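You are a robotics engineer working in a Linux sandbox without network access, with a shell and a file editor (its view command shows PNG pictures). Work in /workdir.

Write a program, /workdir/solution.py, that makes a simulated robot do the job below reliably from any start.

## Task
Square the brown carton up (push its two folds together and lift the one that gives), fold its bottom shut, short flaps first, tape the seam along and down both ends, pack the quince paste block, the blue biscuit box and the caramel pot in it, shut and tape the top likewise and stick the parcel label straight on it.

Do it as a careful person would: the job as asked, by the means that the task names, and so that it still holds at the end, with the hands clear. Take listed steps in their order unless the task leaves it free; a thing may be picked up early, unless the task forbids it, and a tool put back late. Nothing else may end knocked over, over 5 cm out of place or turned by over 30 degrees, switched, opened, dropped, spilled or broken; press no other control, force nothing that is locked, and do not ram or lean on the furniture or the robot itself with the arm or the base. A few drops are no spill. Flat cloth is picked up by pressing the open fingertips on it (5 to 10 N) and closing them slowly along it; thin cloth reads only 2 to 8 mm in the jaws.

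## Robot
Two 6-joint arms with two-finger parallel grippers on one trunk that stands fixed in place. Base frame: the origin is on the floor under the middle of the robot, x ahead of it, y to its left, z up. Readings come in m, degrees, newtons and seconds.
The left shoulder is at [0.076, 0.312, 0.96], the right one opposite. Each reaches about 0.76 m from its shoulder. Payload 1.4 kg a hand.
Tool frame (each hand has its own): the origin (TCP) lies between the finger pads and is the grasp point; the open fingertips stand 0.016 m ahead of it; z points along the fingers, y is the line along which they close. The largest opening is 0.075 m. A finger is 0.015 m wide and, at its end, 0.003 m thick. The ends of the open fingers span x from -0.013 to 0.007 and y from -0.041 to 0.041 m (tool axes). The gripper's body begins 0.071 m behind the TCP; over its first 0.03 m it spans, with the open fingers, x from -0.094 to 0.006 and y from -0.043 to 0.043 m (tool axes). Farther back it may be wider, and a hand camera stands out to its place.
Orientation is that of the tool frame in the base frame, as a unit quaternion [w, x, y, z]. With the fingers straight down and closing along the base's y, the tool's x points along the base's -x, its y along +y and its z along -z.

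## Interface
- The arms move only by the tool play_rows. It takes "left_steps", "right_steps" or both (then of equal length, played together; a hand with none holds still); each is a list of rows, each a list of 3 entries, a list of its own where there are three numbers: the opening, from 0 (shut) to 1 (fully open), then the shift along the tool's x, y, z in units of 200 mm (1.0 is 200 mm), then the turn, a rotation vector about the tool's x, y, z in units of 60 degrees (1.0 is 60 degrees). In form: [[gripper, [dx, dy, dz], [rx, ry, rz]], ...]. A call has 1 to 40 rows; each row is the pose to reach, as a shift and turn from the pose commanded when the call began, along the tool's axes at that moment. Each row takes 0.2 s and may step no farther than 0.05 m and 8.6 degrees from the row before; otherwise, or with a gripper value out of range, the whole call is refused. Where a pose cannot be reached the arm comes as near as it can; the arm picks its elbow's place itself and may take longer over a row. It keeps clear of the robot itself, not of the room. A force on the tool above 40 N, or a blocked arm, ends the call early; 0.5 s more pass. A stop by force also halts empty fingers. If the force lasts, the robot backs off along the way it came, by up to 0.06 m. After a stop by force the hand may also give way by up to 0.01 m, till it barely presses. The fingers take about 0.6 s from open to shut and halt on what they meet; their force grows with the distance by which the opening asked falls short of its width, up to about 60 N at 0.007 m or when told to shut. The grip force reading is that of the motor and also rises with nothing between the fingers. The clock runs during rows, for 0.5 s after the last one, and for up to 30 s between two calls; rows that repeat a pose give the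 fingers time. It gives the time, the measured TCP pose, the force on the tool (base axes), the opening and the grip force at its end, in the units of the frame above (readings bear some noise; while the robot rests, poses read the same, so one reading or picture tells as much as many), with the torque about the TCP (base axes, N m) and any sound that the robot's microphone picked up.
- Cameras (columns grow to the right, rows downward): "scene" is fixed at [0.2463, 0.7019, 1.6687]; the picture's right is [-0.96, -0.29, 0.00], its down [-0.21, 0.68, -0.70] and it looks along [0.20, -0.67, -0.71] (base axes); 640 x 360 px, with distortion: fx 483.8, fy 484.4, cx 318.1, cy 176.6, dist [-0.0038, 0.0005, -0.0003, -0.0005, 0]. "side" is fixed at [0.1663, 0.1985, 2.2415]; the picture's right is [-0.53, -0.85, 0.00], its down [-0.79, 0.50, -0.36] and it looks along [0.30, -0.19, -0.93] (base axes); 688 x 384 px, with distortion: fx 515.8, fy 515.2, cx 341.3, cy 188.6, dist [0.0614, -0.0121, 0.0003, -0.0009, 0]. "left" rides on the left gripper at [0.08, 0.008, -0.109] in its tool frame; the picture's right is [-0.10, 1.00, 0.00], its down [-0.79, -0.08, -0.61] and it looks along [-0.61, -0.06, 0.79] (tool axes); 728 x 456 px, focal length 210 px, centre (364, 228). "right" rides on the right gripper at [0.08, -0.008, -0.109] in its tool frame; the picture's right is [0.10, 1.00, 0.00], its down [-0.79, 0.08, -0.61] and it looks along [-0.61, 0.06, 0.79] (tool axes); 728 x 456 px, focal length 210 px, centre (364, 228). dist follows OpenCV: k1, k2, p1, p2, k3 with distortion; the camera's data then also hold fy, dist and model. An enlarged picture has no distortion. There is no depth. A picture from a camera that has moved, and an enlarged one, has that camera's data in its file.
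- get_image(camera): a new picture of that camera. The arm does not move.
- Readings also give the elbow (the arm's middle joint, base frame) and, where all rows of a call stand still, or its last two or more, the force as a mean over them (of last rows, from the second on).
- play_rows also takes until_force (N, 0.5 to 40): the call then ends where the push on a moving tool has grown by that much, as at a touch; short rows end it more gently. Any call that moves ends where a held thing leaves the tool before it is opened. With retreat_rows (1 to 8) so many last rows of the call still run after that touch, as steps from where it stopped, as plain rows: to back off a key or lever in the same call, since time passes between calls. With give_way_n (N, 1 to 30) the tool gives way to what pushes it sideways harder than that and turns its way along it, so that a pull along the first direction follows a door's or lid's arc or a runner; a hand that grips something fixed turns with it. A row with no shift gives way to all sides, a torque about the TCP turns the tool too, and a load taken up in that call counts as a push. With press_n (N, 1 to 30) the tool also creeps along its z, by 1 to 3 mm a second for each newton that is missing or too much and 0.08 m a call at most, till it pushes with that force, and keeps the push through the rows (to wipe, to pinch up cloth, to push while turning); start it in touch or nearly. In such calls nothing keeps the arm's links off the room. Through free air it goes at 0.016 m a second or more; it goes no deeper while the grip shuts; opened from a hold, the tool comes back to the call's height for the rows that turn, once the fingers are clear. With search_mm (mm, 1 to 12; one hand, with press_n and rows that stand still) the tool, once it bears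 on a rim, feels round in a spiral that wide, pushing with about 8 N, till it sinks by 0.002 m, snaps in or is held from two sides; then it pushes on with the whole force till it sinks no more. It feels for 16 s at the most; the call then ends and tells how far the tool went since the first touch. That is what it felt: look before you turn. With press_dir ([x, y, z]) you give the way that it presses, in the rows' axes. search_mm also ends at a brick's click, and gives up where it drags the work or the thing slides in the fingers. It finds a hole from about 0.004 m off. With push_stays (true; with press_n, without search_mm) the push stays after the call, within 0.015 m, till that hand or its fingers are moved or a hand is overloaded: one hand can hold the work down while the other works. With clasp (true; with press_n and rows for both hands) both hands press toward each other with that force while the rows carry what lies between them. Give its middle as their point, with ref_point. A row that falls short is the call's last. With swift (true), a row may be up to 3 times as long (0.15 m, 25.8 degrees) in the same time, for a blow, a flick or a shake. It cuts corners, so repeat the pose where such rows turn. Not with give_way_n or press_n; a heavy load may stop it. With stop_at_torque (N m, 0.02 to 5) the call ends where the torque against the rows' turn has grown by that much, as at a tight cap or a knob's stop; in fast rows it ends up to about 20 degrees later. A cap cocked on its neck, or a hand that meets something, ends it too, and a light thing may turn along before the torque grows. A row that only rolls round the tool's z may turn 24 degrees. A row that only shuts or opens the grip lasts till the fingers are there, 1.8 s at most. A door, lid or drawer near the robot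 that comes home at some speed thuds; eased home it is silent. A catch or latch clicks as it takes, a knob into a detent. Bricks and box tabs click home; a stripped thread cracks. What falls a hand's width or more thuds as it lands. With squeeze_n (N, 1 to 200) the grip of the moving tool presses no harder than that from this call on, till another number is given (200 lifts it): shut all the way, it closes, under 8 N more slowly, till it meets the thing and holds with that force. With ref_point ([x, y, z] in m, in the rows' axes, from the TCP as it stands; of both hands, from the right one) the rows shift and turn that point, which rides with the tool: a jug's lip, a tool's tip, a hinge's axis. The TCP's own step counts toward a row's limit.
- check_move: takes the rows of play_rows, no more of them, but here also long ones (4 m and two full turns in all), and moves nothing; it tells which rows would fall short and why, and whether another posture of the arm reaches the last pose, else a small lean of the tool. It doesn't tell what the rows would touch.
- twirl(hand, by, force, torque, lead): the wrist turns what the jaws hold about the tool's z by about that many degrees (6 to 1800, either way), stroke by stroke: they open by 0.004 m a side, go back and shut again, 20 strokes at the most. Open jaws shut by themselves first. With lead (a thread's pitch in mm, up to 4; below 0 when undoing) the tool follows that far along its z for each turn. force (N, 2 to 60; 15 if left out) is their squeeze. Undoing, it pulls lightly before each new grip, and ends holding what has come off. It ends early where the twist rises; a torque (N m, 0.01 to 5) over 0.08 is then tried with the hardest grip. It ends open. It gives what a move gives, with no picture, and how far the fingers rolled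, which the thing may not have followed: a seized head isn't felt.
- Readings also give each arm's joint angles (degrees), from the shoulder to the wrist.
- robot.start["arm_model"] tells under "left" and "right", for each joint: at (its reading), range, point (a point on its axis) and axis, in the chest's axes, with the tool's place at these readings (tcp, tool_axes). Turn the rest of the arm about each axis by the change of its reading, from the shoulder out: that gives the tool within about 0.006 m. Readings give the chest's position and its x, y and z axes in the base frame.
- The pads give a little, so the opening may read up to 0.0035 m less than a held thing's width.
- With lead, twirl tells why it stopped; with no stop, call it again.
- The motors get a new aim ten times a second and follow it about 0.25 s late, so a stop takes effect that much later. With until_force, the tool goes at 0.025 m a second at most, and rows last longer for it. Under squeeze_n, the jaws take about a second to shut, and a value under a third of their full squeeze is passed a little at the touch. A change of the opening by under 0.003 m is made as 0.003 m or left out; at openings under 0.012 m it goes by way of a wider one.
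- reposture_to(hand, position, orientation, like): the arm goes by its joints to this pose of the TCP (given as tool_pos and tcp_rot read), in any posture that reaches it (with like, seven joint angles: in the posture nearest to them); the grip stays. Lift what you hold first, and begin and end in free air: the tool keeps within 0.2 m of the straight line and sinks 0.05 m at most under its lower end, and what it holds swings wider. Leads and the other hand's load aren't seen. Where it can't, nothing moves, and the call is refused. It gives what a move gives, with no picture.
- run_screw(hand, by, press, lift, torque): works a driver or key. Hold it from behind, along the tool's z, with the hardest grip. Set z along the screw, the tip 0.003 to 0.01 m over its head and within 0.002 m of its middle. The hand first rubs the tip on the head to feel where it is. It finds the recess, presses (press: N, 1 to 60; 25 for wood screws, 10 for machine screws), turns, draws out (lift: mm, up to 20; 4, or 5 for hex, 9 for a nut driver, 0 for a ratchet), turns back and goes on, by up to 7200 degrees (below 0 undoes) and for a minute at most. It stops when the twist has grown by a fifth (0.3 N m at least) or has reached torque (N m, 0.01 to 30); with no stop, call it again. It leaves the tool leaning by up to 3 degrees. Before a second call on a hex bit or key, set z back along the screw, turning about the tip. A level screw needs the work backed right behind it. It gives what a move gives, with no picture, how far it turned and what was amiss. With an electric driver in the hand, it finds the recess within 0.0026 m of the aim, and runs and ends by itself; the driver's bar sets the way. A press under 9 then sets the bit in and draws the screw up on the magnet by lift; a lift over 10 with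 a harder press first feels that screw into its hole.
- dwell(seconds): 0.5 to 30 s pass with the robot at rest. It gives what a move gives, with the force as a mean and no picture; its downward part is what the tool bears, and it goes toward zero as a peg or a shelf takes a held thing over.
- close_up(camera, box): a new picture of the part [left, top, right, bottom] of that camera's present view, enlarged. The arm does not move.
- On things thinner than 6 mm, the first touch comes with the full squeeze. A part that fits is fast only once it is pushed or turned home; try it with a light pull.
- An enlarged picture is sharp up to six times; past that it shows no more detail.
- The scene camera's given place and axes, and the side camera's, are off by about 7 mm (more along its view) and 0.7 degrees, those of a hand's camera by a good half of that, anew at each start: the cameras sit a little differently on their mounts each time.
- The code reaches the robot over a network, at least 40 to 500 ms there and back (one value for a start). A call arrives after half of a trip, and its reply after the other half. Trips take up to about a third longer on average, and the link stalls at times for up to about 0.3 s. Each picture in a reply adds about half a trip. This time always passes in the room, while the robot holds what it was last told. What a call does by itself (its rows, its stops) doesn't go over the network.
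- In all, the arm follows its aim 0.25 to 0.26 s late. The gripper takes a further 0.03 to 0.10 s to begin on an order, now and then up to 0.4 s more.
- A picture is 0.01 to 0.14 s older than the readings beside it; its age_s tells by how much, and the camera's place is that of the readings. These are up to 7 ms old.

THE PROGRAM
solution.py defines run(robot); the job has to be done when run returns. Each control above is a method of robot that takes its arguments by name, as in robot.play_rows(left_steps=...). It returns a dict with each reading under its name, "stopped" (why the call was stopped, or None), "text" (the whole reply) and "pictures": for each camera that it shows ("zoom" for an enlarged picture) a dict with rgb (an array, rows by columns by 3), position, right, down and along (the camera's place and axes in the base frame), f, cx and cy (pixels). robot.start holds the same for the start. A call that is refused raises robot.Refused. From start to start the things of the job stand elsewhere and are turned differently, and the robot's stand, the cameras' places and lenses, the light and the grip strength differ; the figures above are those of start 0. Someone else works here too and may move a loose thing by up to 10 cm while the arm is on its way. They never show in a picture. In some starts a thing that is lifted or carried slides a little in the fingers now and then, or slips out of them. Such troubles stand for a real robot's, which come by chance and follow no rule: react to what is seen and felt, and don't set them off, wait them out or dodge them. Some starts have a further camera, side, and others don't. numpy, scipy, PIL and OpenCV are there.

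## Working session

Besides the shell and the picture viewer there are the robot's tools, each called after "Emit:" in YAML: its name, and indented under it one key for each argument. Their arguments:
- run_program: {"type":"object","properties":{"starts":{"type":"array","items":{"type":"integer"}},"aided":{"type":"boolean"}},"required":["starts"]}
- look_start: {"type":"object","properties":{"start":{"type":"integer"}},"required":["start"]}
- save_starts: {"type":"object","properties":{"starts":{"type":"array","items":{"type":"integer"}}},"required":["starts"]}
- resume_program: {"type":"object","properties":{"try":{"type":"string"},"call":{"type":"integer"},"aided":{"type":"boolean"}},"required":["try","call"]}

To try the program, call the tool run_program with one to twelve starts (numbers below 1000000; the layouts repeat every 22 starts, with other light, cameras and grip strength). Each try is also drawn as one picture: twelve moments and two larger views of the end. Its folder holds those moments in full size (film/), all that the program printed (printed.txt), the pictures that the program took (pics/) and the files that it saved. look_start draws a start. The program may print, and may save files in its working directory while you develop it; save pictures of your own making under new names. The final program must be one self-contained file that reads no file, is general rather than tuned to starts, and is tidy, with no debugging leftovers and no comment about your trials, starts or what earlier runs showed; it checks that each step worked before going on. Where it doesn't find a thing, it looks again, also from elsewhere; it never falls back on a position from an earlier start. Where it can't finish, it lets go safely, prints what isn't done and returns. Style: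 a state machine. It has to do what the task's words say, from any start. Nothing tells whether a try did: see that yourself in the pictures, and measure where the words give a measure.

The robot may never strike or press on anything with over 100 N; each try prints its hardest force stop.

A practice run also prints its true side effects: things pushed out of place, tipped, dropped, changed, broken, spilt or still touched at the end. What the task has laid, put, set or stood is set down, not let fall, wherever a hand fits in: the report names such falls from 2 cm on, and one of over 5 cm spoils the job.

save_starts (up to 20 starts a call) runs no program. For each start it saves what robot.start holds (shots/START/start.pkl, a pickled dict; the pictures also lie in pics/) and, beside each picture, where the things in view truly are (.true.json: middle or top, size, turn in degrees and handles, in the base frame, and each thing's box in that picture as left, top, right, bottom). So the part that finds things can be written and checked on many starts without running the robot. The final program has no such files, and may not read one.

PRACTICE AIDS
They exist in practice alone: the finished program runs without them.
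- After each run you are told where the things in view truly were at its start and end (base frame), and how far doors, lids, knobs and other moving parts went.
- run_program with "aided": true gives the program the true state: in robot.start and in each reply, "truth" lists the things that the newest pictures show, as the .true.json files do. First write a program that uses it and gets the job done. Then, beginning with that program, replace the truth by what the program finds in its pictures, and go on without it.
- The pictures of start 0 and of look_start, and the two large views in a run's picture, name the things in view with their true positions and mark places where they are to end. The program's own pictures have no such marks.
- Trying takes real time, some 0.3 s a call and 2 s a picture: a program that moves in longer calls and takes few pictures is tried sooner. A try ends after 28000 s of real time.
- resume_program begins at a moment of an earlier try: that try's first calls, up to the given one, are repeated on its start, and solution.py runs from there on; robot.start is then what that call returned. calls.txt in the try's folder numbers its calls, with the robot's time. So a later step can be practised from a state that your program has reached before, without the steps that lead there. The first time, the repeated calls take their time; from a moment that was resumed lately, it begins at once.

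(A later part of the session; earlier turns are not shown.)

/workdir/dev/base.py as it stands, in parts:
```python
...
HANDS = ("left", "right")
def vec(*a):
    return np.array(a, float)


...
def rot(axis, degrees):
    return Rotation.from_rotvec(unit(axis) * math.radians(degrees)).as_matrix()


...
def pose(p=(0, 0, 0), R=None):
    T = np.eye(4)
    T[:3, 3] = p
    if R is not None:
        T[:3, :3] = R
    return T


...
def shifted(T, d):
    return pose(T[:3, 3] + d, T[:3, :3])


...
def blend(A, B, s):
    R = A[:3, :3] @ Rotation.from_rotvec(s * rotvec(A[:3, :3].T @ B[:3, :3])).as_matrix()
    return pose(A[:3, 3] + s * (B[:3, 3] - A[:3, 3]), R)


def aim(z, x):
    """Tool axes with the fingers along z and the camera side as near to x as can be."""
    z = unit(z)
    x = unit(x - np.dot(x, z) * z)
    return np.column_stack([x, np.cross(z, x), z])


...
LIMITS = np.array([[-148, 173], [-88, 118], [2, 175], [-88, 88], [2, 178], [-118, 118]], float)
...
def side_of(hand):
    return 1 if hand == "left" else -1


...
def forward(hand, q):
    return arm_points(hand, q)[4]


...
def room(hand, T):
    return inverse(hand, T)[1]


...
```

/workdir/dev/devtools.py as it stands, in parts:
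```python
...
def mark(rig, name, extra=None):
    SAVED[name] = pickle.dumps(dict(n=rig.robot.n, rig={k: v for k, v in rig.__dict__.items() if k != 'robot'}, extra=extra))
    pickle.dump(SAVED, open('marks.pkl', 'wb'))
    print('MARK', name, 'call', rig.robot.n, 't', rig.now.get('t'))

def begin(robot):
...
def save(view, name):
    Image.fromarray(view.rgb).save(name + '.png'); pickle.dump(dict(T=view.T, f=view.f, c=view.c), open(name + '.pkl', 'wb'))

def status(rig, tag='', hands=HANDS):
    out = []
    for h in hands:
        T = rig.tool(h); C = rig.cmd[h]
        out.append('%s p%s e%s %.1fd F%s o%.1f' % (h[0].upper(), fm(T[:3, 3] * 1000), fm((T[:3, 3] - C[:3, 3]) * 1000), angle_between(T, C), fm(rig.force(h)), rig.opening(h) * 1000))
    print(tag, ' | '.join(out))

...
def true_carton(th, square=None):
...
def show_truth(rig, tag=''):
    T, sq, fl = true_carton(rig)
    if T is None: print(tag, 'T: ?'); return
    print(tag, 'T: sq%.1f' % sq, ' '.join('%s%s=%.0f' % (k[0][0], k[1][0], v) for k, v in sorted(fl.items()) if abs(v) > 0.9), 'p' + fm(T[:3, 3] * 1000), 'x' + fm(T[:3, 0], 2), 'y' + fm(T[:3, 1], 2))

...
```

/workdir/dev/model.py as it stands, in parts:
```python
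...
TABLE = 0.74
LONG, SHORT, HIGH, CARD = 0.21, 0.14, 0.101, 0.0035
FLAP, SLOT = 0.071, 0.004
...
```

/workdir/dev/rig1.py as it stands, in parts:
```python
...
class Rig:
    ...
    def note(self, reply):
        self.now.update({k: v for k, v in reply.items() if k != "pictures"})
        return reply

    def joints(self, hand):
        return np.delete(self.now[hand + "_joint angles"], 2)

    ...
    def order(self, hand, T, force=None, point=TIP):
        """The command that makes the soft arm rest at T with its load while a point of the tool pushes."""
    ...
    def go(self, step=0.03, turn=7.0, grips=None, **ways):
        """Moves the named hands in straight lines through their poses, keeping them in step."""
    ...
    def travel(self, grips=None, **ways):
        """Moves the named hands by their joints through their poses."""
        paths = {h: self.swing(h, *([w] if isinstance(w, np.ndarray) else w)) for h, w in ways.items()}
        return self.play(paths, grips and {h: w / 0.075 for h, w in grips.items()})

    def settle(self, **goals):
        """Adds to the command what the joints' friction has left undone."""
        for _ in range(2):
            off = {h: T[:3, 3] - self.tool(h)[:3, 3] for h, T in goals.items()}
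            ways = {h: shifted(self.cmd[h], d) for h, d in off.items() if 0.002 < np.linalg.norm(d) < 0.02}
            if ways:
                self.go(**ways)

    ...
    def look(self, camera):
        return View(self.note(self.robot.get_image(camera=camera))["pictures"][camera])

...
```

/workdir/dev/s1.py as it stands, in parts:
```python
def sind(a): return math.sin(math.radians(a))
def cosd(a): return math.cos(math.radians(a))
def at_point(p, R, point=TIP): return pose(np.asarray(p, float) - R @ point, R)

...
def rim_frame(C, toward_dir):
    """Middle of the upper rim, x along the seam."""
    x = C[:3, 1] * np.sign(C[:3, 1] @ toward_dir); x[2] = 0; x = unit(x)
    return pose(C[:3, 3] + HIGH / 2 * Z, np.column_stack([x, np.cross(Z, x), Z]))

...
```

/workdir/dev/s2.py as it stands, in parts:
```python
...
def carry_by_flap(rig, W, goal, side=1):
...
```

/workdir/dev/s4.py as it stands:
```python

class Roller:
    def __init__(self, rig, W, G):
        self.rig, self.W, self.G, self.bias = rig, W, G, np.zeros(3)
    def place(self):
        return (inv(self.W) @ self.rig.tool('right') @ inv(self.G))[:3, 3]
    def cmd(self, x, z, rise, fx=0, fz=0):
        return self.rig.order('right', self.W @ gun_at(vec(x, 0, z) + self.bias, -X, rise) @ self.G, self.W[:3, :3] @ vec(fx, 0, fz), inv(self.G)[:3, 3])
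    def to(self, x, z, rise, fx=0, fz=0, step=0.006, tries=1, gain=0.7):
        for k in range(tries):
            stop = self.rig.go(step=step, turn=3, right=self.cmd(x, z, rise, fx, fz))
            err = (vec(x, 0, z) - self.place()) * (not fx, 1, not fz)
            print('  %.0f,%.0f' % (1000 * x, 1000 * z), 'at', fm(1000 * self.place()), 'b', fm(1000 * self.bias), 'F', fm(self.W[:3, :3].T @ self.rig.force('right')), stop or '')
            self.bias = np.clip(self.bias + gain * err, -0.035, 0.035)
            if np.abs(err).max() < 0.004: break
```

View /tmp/m.png

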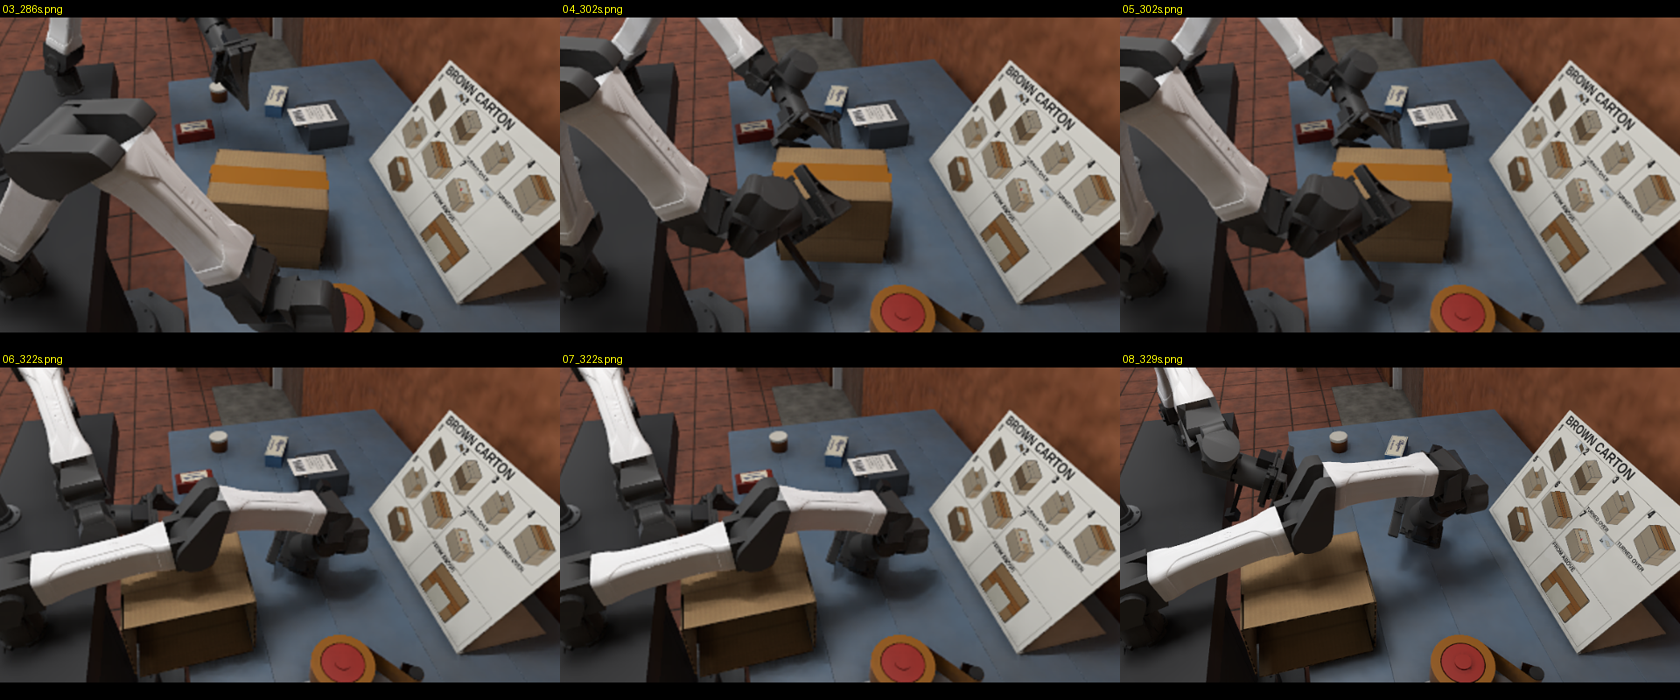

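```bash
cd /workdir/dev
cat > s5.py <<'E'

def flip(rig, W, goal, force=6):
    """W: rim frame of the carton standing bottom up."""
    depth, half = 0.072, SHORT / 2 + CARD
    def hands(F, roll, slant, gap=0.0, push=0.0):
        out = {}
        for h in HANDS:
            s = side_of(h); k = slant if h == 'right' else 0.3 * slant
            R = rot(Y, roll) @ aim(-s * Y + 0.3 * k * X - 0.2 * k * Z, X)
            T = F @ at_point(s * (half + gap) * Y, R, vec(-0.003, 0, 0.016))
            out[h] = rig.order(h, T, -s * push * F[:3, 1] + 0.5 * Z * (push > 0))
        return out
    def run(seq, **k): return rig.go(**k, **{h: [w[h] for w in seq] for h in HANDS})
    A, B = W @ pose(-depth * Z), goal @ pose(-depth * Z)
    def lifted(roll):
        c = [(x, z) for x in (-0.11, 0.11) for z in (depth + 0.002, depth - HIGH - FLAP)]
        low = min(z * cosd(roll) - x * sind(roll) for x, z in c)
        return pose((*B[:2, 3], TABLE - low + 0.025), B[:3, :3])
    print('room', [[round(room(h, w[h])) for h in HANDS] for w in (hands(A, 0, 1, 0.03), hands(A, 0, 1), hands(B, 0, 0), hands(lifted(90), 90, 0), hands(lifted(180), 180, 0), hands(shifted(lifted(180), -0.03 * Z), 180, 0, 0.02))])
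    P = hands(A, 0, 1, 0.025)
    rig.travel(grips={h: 0.045 for h in HANDS}, **{h: shifted(T, 0.11 * Z) for h, T in P.items()})
    rig.go(**P); rig.settle(**P); status(rig, 'at')
    run([hands(A, 0, 1), hands(A, 0, 1, 0, force)], step=0.008); status(rig, 'clasp'); rig.look('side'); show_truth(rig)
    run([hands(shifted(blend(A, B, s), 0.0 * Z), 0, 1 - s, 0, force) for s in np.linspace(0.1, 1, 10)], step=0.015); status(rig, 'carried'); rig.look('side'); show_truth(rig)
    for part in ((0, 15, 30, 45), (60, 75, 90), (105, 120, 135), (150, 165, 180)):
        run([hands(lifted(a), a, 0, 0, force) for a in part], step=0.015, turn=5); rig.look('side'); status(rig, str(part[-1])); show_truth(rig)
    D = shifted(lifted(180), -0.028 * Z)
    run([hands(D, 180, 0, 0, force)], step=0.006); rig.look('side'); show_truth(rig, 'down')
    run([hands(D, 180, 0), hands(D, 180, 0.5, 0.02)], step=0.008)
    run([hands(shifted(D, 0.16 * Z), 180, 0.5, 0.03)]); rig.look('side'); show_truth(rig, 'free')
E
sed -i 's/R = rot(Y, roll) @ aim(-s \* Y + 0.3 \* k \* X - 0.2 \* k \* Z, X)/R = aim(-s * Y + 0.3 * k * X - 0.2 * k * Z, rot(Y, roll) @ X)/' s5.py
cat > e27.py <<'E'
#parts base.py cam.py model.py gunm.py rig1.py s1.py s2.py s3.py s4.py s5.py
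def run(robot):
    rig,_=begin(robot)
    rig.look('side'); C=true_carton(rig)[0]; W=rim_frame(C,X)
    flip(rig,W,pose((0.45,0,W[2,3]))); mark(rig,'upright')
    save(rig.look('scene'),'end')
E
python3 mk.py e27.py 38 taped
```

```text
try 038_start13 call 154
```

Emit:
resume_program:
  try: "038_start13"
  call: 154
  aided: true

```text
start 13: the program ran to its end; ended at 329 s after 23 calls; force stops 0; side effects: none; picture: runs/040_start13/film.png
truly, at the start (base frame, m): brown carton middle [0.475, -0.08, 0.742], turned -90.0 degrees; quince paste block middle [0.361, 0.182, 0.758], turned -178.0 degrees; brown carton inside top [0.43, -0.08, 0.813], turned -90.0 degrees; blue biscuit box middle [0.61, 0.275, 0.761], turned -114.0 degrees; caramel pot middle [0.45, 0.358, 0.764], turned 125.0 degrees; parcel label middle [0.665, 0.11, 0.815], turned -90.0 degrees; brown carton front bottom flap middle [0.389, -0.08, 0.742], turned to 0.0 degrees (shut 90.0, open 0.0); brown carton left bottom flap middle [0.393, -0.045, 0.748], turned to 0.0 degrees (shut 90.0, open 0.0); brown carton back bottom flap middle [0.389, -0.22, 0.751], turned to 0.0 degrees (shut 90.0, open 0.0); brown carton right bottom flap middle [0.393, -0.255, 0.744], turned to -0.0 degrees (shut 90.0, open 0.0); brown carton left wall middle [0.475, -0.045, 0.748], turned to 2.0 degrees (shut 90.0, open 0.0); brown carton back wall middle [0.475, -0.22, 0.751], turned to 178.0 degrees (shut 90.0, open 0.0); brown carton right wall middle [0.475, -0.255, 0.744], turned to 2.0 degrees (shut 90.0, open 0.0); brown carton left top flap middle [0.557, -0.045, 0.748], turned to 0.0 degrees (shut 90.0, open 0.0); brown carton front top flap middle [0.561, -0.08,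 0.742], turned to 0.0 degrees (shut 90.0, open 0.0); brown carton back top flap middle [0.561, -0.22, 0.751], turned to 0.0 degrees (shut 90.0, open 0.0)
truly, at the end (base frame, m): brown carton middle [0.416, 0.065, 0.792], turned 21.0 degrees; quince paste block middle [0.361, 0.182, 0.758], turned -178.0 degrees; brown carton inside top [0.442, -0.002, 0.748], turned 21.0 degrees; blue biscuit box middle [0.61, 0.275, 0.761], turned -114.0 degrees; caramel pot middle [0.45, 0.358, 0.764], turned 125.0 degrees; parcel label middle [0.665, 0.11, 0.815], turned -90.0 degrees; brown carton front top flap middle [0.417, 0.064, 0.879], turned to 1.4 degrees (shut 90.0, open 0.0); brown carton back top flap middle [0.462, -0.072, 0.879], turned to -0.6 degrees (shut 90.0, open 0.0); brown carton right top flap middle [0.539, 0.035, 0.875], turned to -0.0 degrees (shut 90.0, open 0.0); brown carton left top flap middle [0.339, -0.041, 0.875], turned to -0.0 degrees (shut 90.0, open 0.0); brown carton back wall middle [0.461, -0.071, 0.792], turned to 87.6 degrees (shut 90.0, open 0.0); brown carton right wall middle [0.539, 0.034, 0.792], turned to 92.4 degrees (shut 90.0, open 0.0); brown carton front bottom flap middle [0.429, 0.032, 0.742], turned to 90.2 degrees (shut 90.0, open 0.0); brown carton left wall middle [0.339, -0.041, 0.792], turned to 92.4 degrees (shut 90.0, open 0.0); brown carton right bottom flap middle [0.505, 0.023, 0.746], turned to 89.9 degrees (shut 90.0, open 0.0); brown carton back bottom flap middle [0.449, -0.038, 0.742], turned to 90.2 degrees (shut 90.0, open 0.0)
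truly, parts that move: brown carton front bottom flap turns from 90 (shut) to 0 (open) degrees: 0 at the start, 0 to 90.3 on the way, 90.2 at the end; brown carton left bottom flap turns from 90 (shut) to 0 (open) degrees: 0 at the start, 0 to 90 on the way, 89.9 at the end; brown carton back bottom flap turns from 90 (shut) to 0 (open) degrees: 0 at the start, 0 to 90.2 on the way, 90.2 at the end; brown carton right bottom flap turns from 90 (shut) to 0 (open) degrees: -0 at the start, -0 to 90 on the way, 89.9 at the end; brown carton left wall turns from 90 (shut) to 0 (open) degrees: 2 at the start, 2 to 92.5 on the way, 92.4 at the end; brown carton back wall turns from 90 (shut) to 0 (open) degrees: 178 at the start, 87.5 to 178 on the way, 87.6 at the end; brown carton right wall turns from 90 (shut) to 0 (open) degrees: 2 at the start, 2 to 92.5 on the way, 92.4 at the end; brown carton left top flap turns from 90 (shut) to 0 (open) degrees: 0 at the start, 0 to 0 on the way, -0 at the end
room [[11, 1], [14, 2], [1, 1], [4, 4], [4, 4], [1, 1]]
at L p(515,-96,841) e(-1,-2,4) 0.1d F(-4,1,3) o45.4 | R p(457,-297,854) e(22,17,30) 4.8d F(-2,-1,1) o44.8
clasp L p(508,-114,845) e(23,25,-3) 4.0d F(-1,8,-0) o45.4 | R p(474,-285,866) e(32,-14,26) 8.0d F(-0,-8,-1) o44.8
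 T: sq92.5 bb=90 fb=90 lb=90 rb=90 p(484,-200,865) x(0.00,-0.02,-1.00) y(0.97,-0.26,0.01)
carried L p(445,83,822) e(4,6,5) 1.4d F(-0,4,-0) o45.4 | R p(488,-81,861) e(47,-4,45) 9.0d F(0,-6,3) o44.6
 T: sq92.5 bb=90 fb=90 ft=4 lb=90 rb=90 p(458,-2,861) x(0.00,-0.00,-1.00) y(0.98,0.20,0.00)
45 L p(451,91,915) e(7,14,1) 2.9d F(-2,9,-0) o45.4 | R p(470,-81,944) e(26,-4,29) 4.6d F(-2,-8,0) o44.8
 T: sq92.5 bb=90 fb=90 ft=2 lb=90 rb=90 p(460,4,948) x(-0.58,-0.03,-0.81) y(0.81,-0.09,-0.58)
90 L p(448,91,869) e(3,13,-5) 2.9d F(-4,8,-2) o45.4 | R p(471,-80,914) e(26,-2,40) 5.2d F(-2,-7,2) o44.6
 T: sq92.5 bb=90 fb=90 ft=2 lb=90 rb=90 p(466,5,898) x(-0.99,-0.06,-0.11) y(0.12,-0.38,-0.92)
135 L p(433,87,891) e(-13,10,-4) 3.8d F(-6,5,2) o45.6 | R p(478,-79,936) e(32,-1,40) 7.5d F(5,-5,-3) o45.0
 T: sq92.4 bb=90 fb=90 ft=2 lb=90 rb=90 p(458,1,906) x(-0.77,0.03,0.63) y(-0.53,-0.58,-0.62)
180 L p(432,94,840) e(-14,17,-1) 4.8d F(-5,9,1) o45.4 | R p(486,-83,882) e(40,-6,41) 7.9d F(5,-10,-3) o45.0
 T: sq92.4 bb=90 fb=90 ft=2 lb=90 rb=90 p(454,-3,846) x(-0.32,0.26,0.91) y(-0.81,-0.57,-0.13)
down T: sq92.4 bb=90 fb=90 ft=2 lb=90 rb=90 p(453,-3,820) x(-0.26,0.29,0.92) y(-0.81,-0.58,-0.04)
free T: sq92.4 bb=90 fb=90 ft=1 rb=90 p(442,-2,792) x(0.00,-0.00,1.00) y(-0.94,-0.35,0.00)
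MARK upright call 176 t 328.6
```

```bash
cd /workdir/dev
python3 - <<'E'
s=open('rig1.py').read()
s=s.replace('''    def settle(self''','''    def sync(self, hand):
        """An absolute move to where the hand is, after which its commanded pose is known again."""
        q = np.clip(self.joints(hand), LIMITS[:, 0] + 3, LIMITS[:, 1] - 3)
        T = self.order(hand, forward(hand, q))
        x, y, z, w = Rotation.from_matrix(T[:3, :3]).as_quat()
        self.note(self.robot.reposture_to(hand=hand, position=T[:3, 3].tolist(), orientation=[w, x, y, z], like=np.insert(q, 2, 0).tolist()))
        self.cmd[hand] = T

    def settle(self''')
open('rig1.py','w').write(s)
E
cat > e27.py <<'E'
#parts base.py cam.py model.py gunm.py rig1.py s1.py s2.py s3.py s4.py s5.py
def run(robot):
    rig,_=begin(robot)
    status(rig,'before',['right']); t=rig.now['t']; rig.sync('right'); status(rig,'sync %.1f'%(rig.now['t']-t),['right'])
    rig.look('side'); C=true_carton(rig)[0]; W=rim_frame(C,X)
    flip(rig,W,pose((0.45,0,W[2,3]))); mark(rig,'upright')
    rig.travel(left=pose((0.3,0.3,1.05),aim(-Z+0.5*X,-X)))
    C=true_carton(rig)[0]; W=rim_frame(C,X)
    carry_by_flap(rig,W,pose((0.44,-0.05,W[2,3]),rot(Z,90)),side=-1); mark(rig,'yawed')
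    save(rig.look('scene'),'end')
E
python3 mk.py e27.py 38 taped
```

```text
try 038_start13 call 154
```

Emit:
resume_program:
  try: "038_start13"
  call: 154
  aided: true

```text
start 13: the program ran to its end; ended at 349 s after 32 calls; force stops 0; side effects: none; picture: runs/041_start13/film.png
truly, at the start (base frame, m): brown carton middle [0.475, -0.08, 0.742], turned -90.0 degrees; quince paste block middle [0.361, 0.182, 0.758], turned -178.0 degrees; brown carton inside top [0.43, -0.08, 0.813], turned -90.0 degrees; blue biscuit box middle [0.61, 0.275, 0.761], turned -114.0 degrees; caramel pot middle [0.45, 0.358, 0.764], turned 125.0 degrees; parcel label middle [0.665, 0.11, 0.815], turned -90.0 degrees; brown carton front bottom flap middle [0.389, -0.08, 0.742], turned to 0.0 degrees (shut 90.0, open 0.0); brown carton left bottom flap middle [0.393, -0.045, 0.748], turned to 0.0 degrees (shut 90.0, open 0.0); brown carton back bottom flap middle [0.389, -0.22, 0.751], turned to 0.0 degrees (shut 90.0, open 0.0); brown carton right bottom flap middle [0.393, -0.255, 0.744], turned to -0.0 degrees (shut 90.0, open 0.0); brown carton left wall middle [0.475, -0.045, 0.748], turned to 2.0 degrees (shut 90.0, open 0.0); brown carton back wall middle [0.475, -0.22, 0.751], turned to 178.0 degrees (shut 90.0, open 0.0); brown carton right wall middle [0.475, -0.255, 0.744], turned to 2.0 degrees (shut 90.0, open 0.0); brown carton left top flap middle [0.557, -0.045, 0.748], turned to 0.0 degrees (shut 90.0, open 0.0); brown carton front top flap middle [0.561, -0.08, 0.742], turned to 0.0 degrees (shut 90.0, open 0.0); brown carton back top flap middle [0.561, -0.22, 0.751], turned to 0.0 degrees (shut 90.0, open 0.0)
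truly, at the end (base frame, m): brown carton middle [0.365, -0.053, 0.792], turned 88.0 degrees; quince paste block middle [0.361, 0.182, 0.758], turned -178.0 degrees; brown carton inside top [0.437, -0.055, 0.748], turned 88.0 degrees; blue biscuit box middle [0.61, 0.275, 0.761], turned -114.0 degrees; caramel pot middle [0.45, 0.358, 0.764], turned 125.0 degrees; parcel label middle [0.665, 0.11, 0.815], turned -90.0 degrees; brown carton back top flap middle [0.509, -0.063, 0.879], turned to -0.9 degrees (shut 90.0, open 0.0); brown carton left top flap middle [0.434, -0.165, 0.875], turned to -0.0 degrees (shut 90.0, open 0.0); brown carton back wall middle [0.509, -0.063, 0.792], turned to 87.5 degrees (shut 90.0, open 0.0); brown carton front top flap middle [0.366, -0.053, 0.879], turned to 1.4 degrees (shut 90.0, open 0.0); brown carton left wall middle [0.434, -0.165, 0.792], turned to 92.5 degrees (shut 90.0, open 0.0); brown carton right top flap middle [0.44, 0.049, 0.875], turned to -0.0 degrees (shut 90.0, open 0.0); brown carton back bottom flap middle [0.473, -0.062, 0.742], turned to 90.2 degrees (shut 90.0, open 0.0); brown carton left bottom flap middle [0.436, -0.129, 0.746], turned to 89.9 degrees (shut 90.0, open 0.0); brown carton right wall middle [0.441, 0.049, 0.792], turned to 92.5 degrees (shut 90.0, open 0.0); brown carton front bottom flap middle [0.401, -0.054, 0.742], turned to 90.2 degrees (shut 90.0, open 0.0)
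truly, parts that move: brown carton front bottom flap turns from 90 (shut) to 0 (open) degrees: 0 at the start, 0 to 90.3 on the way, 90.2 at the end; brown carton left bottom flap turns from 90 (shut) to 0 (open) degrees: 0 at the start, 0 to 90 on the way, 89.9 at the end; brown carton back bottom flap turns from 90 (shut) to 0 (open) degrees: 0 at the start, 0 to 90.2 on the way, 90.2 at the end; brown carton right bottom flap turns from 90 (shut) to 0 (open) degrees: -0 at the start, -0 to 90 on the way, 89.9 at the end; brown carton left wall turns from 90 (shut) to 0 (open) degrees: 2 at the start, 2 to 92.5 on the way, 92.5 at the end; brown carton back wall turns from 90 (shut) to 0 (open) degrees: 178 at the start, 87.5 to 178 on the way, 87.5 at the end; brown carton right wall turns from 90 (shut) to 0 (open) degrees: 2 at the start, 2 to 92.5 on the way, 92.5 at the end; brown carton left top flap turns from 90 (shut) to 0 (open) degrees: 0 at the start, 0 to 0 on the way, -0 at the end
before R p(409,-414,1050) e(9,6,20) 4.7d F(0,0,0) o49.8
sync 0.9 R p(409,-415,1050) e(1,-0,-0) 0.3d F(1,-1,1) o49.8
room [[11, 1], [14, 2], [1, 1], [4, 4], [4, 4], [1, 1]]
at L p(517,-95,841) e(-1,-1,4) 0.2d F(-2,0,1) o45.4 | R p(435,-312,825) e(-0,1,1) 0.1d F(-2,0,1) o44.8
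clasp L p(505,-120,845) e(21,19,-4) 3.7d F(1,6,1) o45.4 | R p(447,-289,836) e(6,-17,-4) 4.5d F(-1,-6,-0) o44.6
 T: sq92.5 bb=90 fb=90 ft=1 lb=90 rb=90 p(478,-206,862) x(0.00,0.01,-1.00) y(0.95,-0.31,0.00)
carried L p(447,82,820) e(6,5,4) 1.5d F(2,1,0) o45.4 | R p(454,-89,829) e(12,-12,12) 4.7d F(0,-3,0) o45.0
 T: sq92.5 bb=90 bt=-1 fb=90 ft=2 lb=90 rb=90 p(450,-5,861) x(-0.00,0.00,-1.00) y(1.00,0.01,-0.00)
45 L p(449,84,909) e(5,7,-5) 1.9d F(-1,3,-0) o45.4 | R p(448,-86,909) e(4,-9,-6) 3.0d F(-1,-4,-0) o44.8
 T: sq92.5 bb=90 fb=90 ft=2 lb=90 rb=90 p(466,-3,935) x(-0.60,-0.00,-0.80) y(0.80,-0.00,-0.60)
90 L p(452,85,874) e(7,7,-1) 2.0d F(1,5,-2) o45.4 | R p(444,-85,870) e(-1,-7,-5) 2.1d F(-2,-6,-1) o44.8
 T: sq92.5 bb=90 fb=90 ft=2 lb=90 rb=90 p(473,-1,872) x(-0.99,-0.02,-0.13) y(0.13,-0.03,-0.99)
135 L p(453,85,893) e(7,8,-2) 2.0d F(-1,3,0) o45.4 | R p(442,-85,892) e(-3,-7,-4) 1.3d F(1,-2,-3) o44.8
 T: sq92.5 bb=90 fb=90 ft=2 lb=90 rb=90 p(459,-1,869) x(-0.77,-0.04,0.64) y(-0.64,-0.06,-0.77)
180 L p(447,86,839) e(1,9,-2) 1.2d F(0,4,0) o45.4 | R p(443,-84,843) e(-3,-7,2) 1.5d F(-0,-4,0) o44.8
 T: sq92.5 bb=90 fb=90 ft=2 lb=90 rb=90 p(430,-2,811) x(-0.11,-0.02,0.99) y(-0.98,-0.16,-0.11)
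down T: sq92.5 bb=90 fb=90 ft=2 lb=90 rb=90 p(431,-3,792) x(-0.00,0.00,1.00) y(-0.99,-0.16,-0.00)
free T: sq92.5 bb=90 fb=90 ft=2 lb=90 p(431,-3,792) x(-0.00,-0.00,1.00) y(-0.99,-0.15,-0.00)
MARK upright call 176 t 328.6
room [66, 69, 35]
pinched R p(443,-73,880) e(-0,-0,2) 0.3d F(-0,0,0) o2.9
carried T: sq92.5 bb=90 fb=90 ft=1 lb=90 p(437,-55,792) x(-0.00,0.00,1.00) y(-0.03,-1.00,0.00)
MARK yawed call 185 t 348.9
```

```bash
cd /workdir && ls dev && wc -l dev/*.py
```

```text
base.py
cam.py
clear.py
devtools.py
e1.py
e10.py
e11.py
e12.py
e13.py
e14.py
e15.py
e16.py
e17.py
e18.py
e19.py
e2.py
e20.py
e21.py
e22.py
e23.py
e24.py
e25.py
e26.py
e27.py
e3.py
e4.py
e5.py
e6.py
e7.py
e8.py
e9.py
gunm.py
mk.py
model.py
off.py
opt.py
rig0.py
rig1.py
s1.py
s2.py
s3.py
s4.py
s5.py
test_kin.py
  166 dev/base.py
   29 dev/cam.py
   36 dev/clear.py
  140 dev/devtools.py
   19 dev/e1.py
    8 dev/e10.py
    6 dev/e11.py
    5 dev/e12.py
    7 dev/e13.py
   10 dev/e14.py
   12 dev/e15.py
    8 dev/e16.py
   10 dev/e17.py
   17 dev/e18.py
   36 dev/e19.py
   29 dev/e2.py
   18 dev/e20.py
   19 dev/e21.py
   16 dev/e22.py
   25 dev/e23.py
   16 dev/e24.py
   15 dev/e25.py
   10 dev/e26.py
   10 dev/e27.py
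    9 dev/e3.py
   16 dev/e4.py
   30 dev/e5.py
   19 dev/e6.py
   26 dev/e7.py
   17 dev/e8.py
   31 dev/e9.py
   18 dev/gunm.py
   20 dev/mk.py
   30 dev/model.py
   36 dev/off.py
   33 dev/opt.py
   91 dev/rig0.py
  140 dev/rig1.py
  136 dev/s1.py
  102 dev/s2.py
   36 dev/s3.py
   15 dev/s4.py
   30 dev/s5.py
   13 dev/test_kin.py
 1515 total
```

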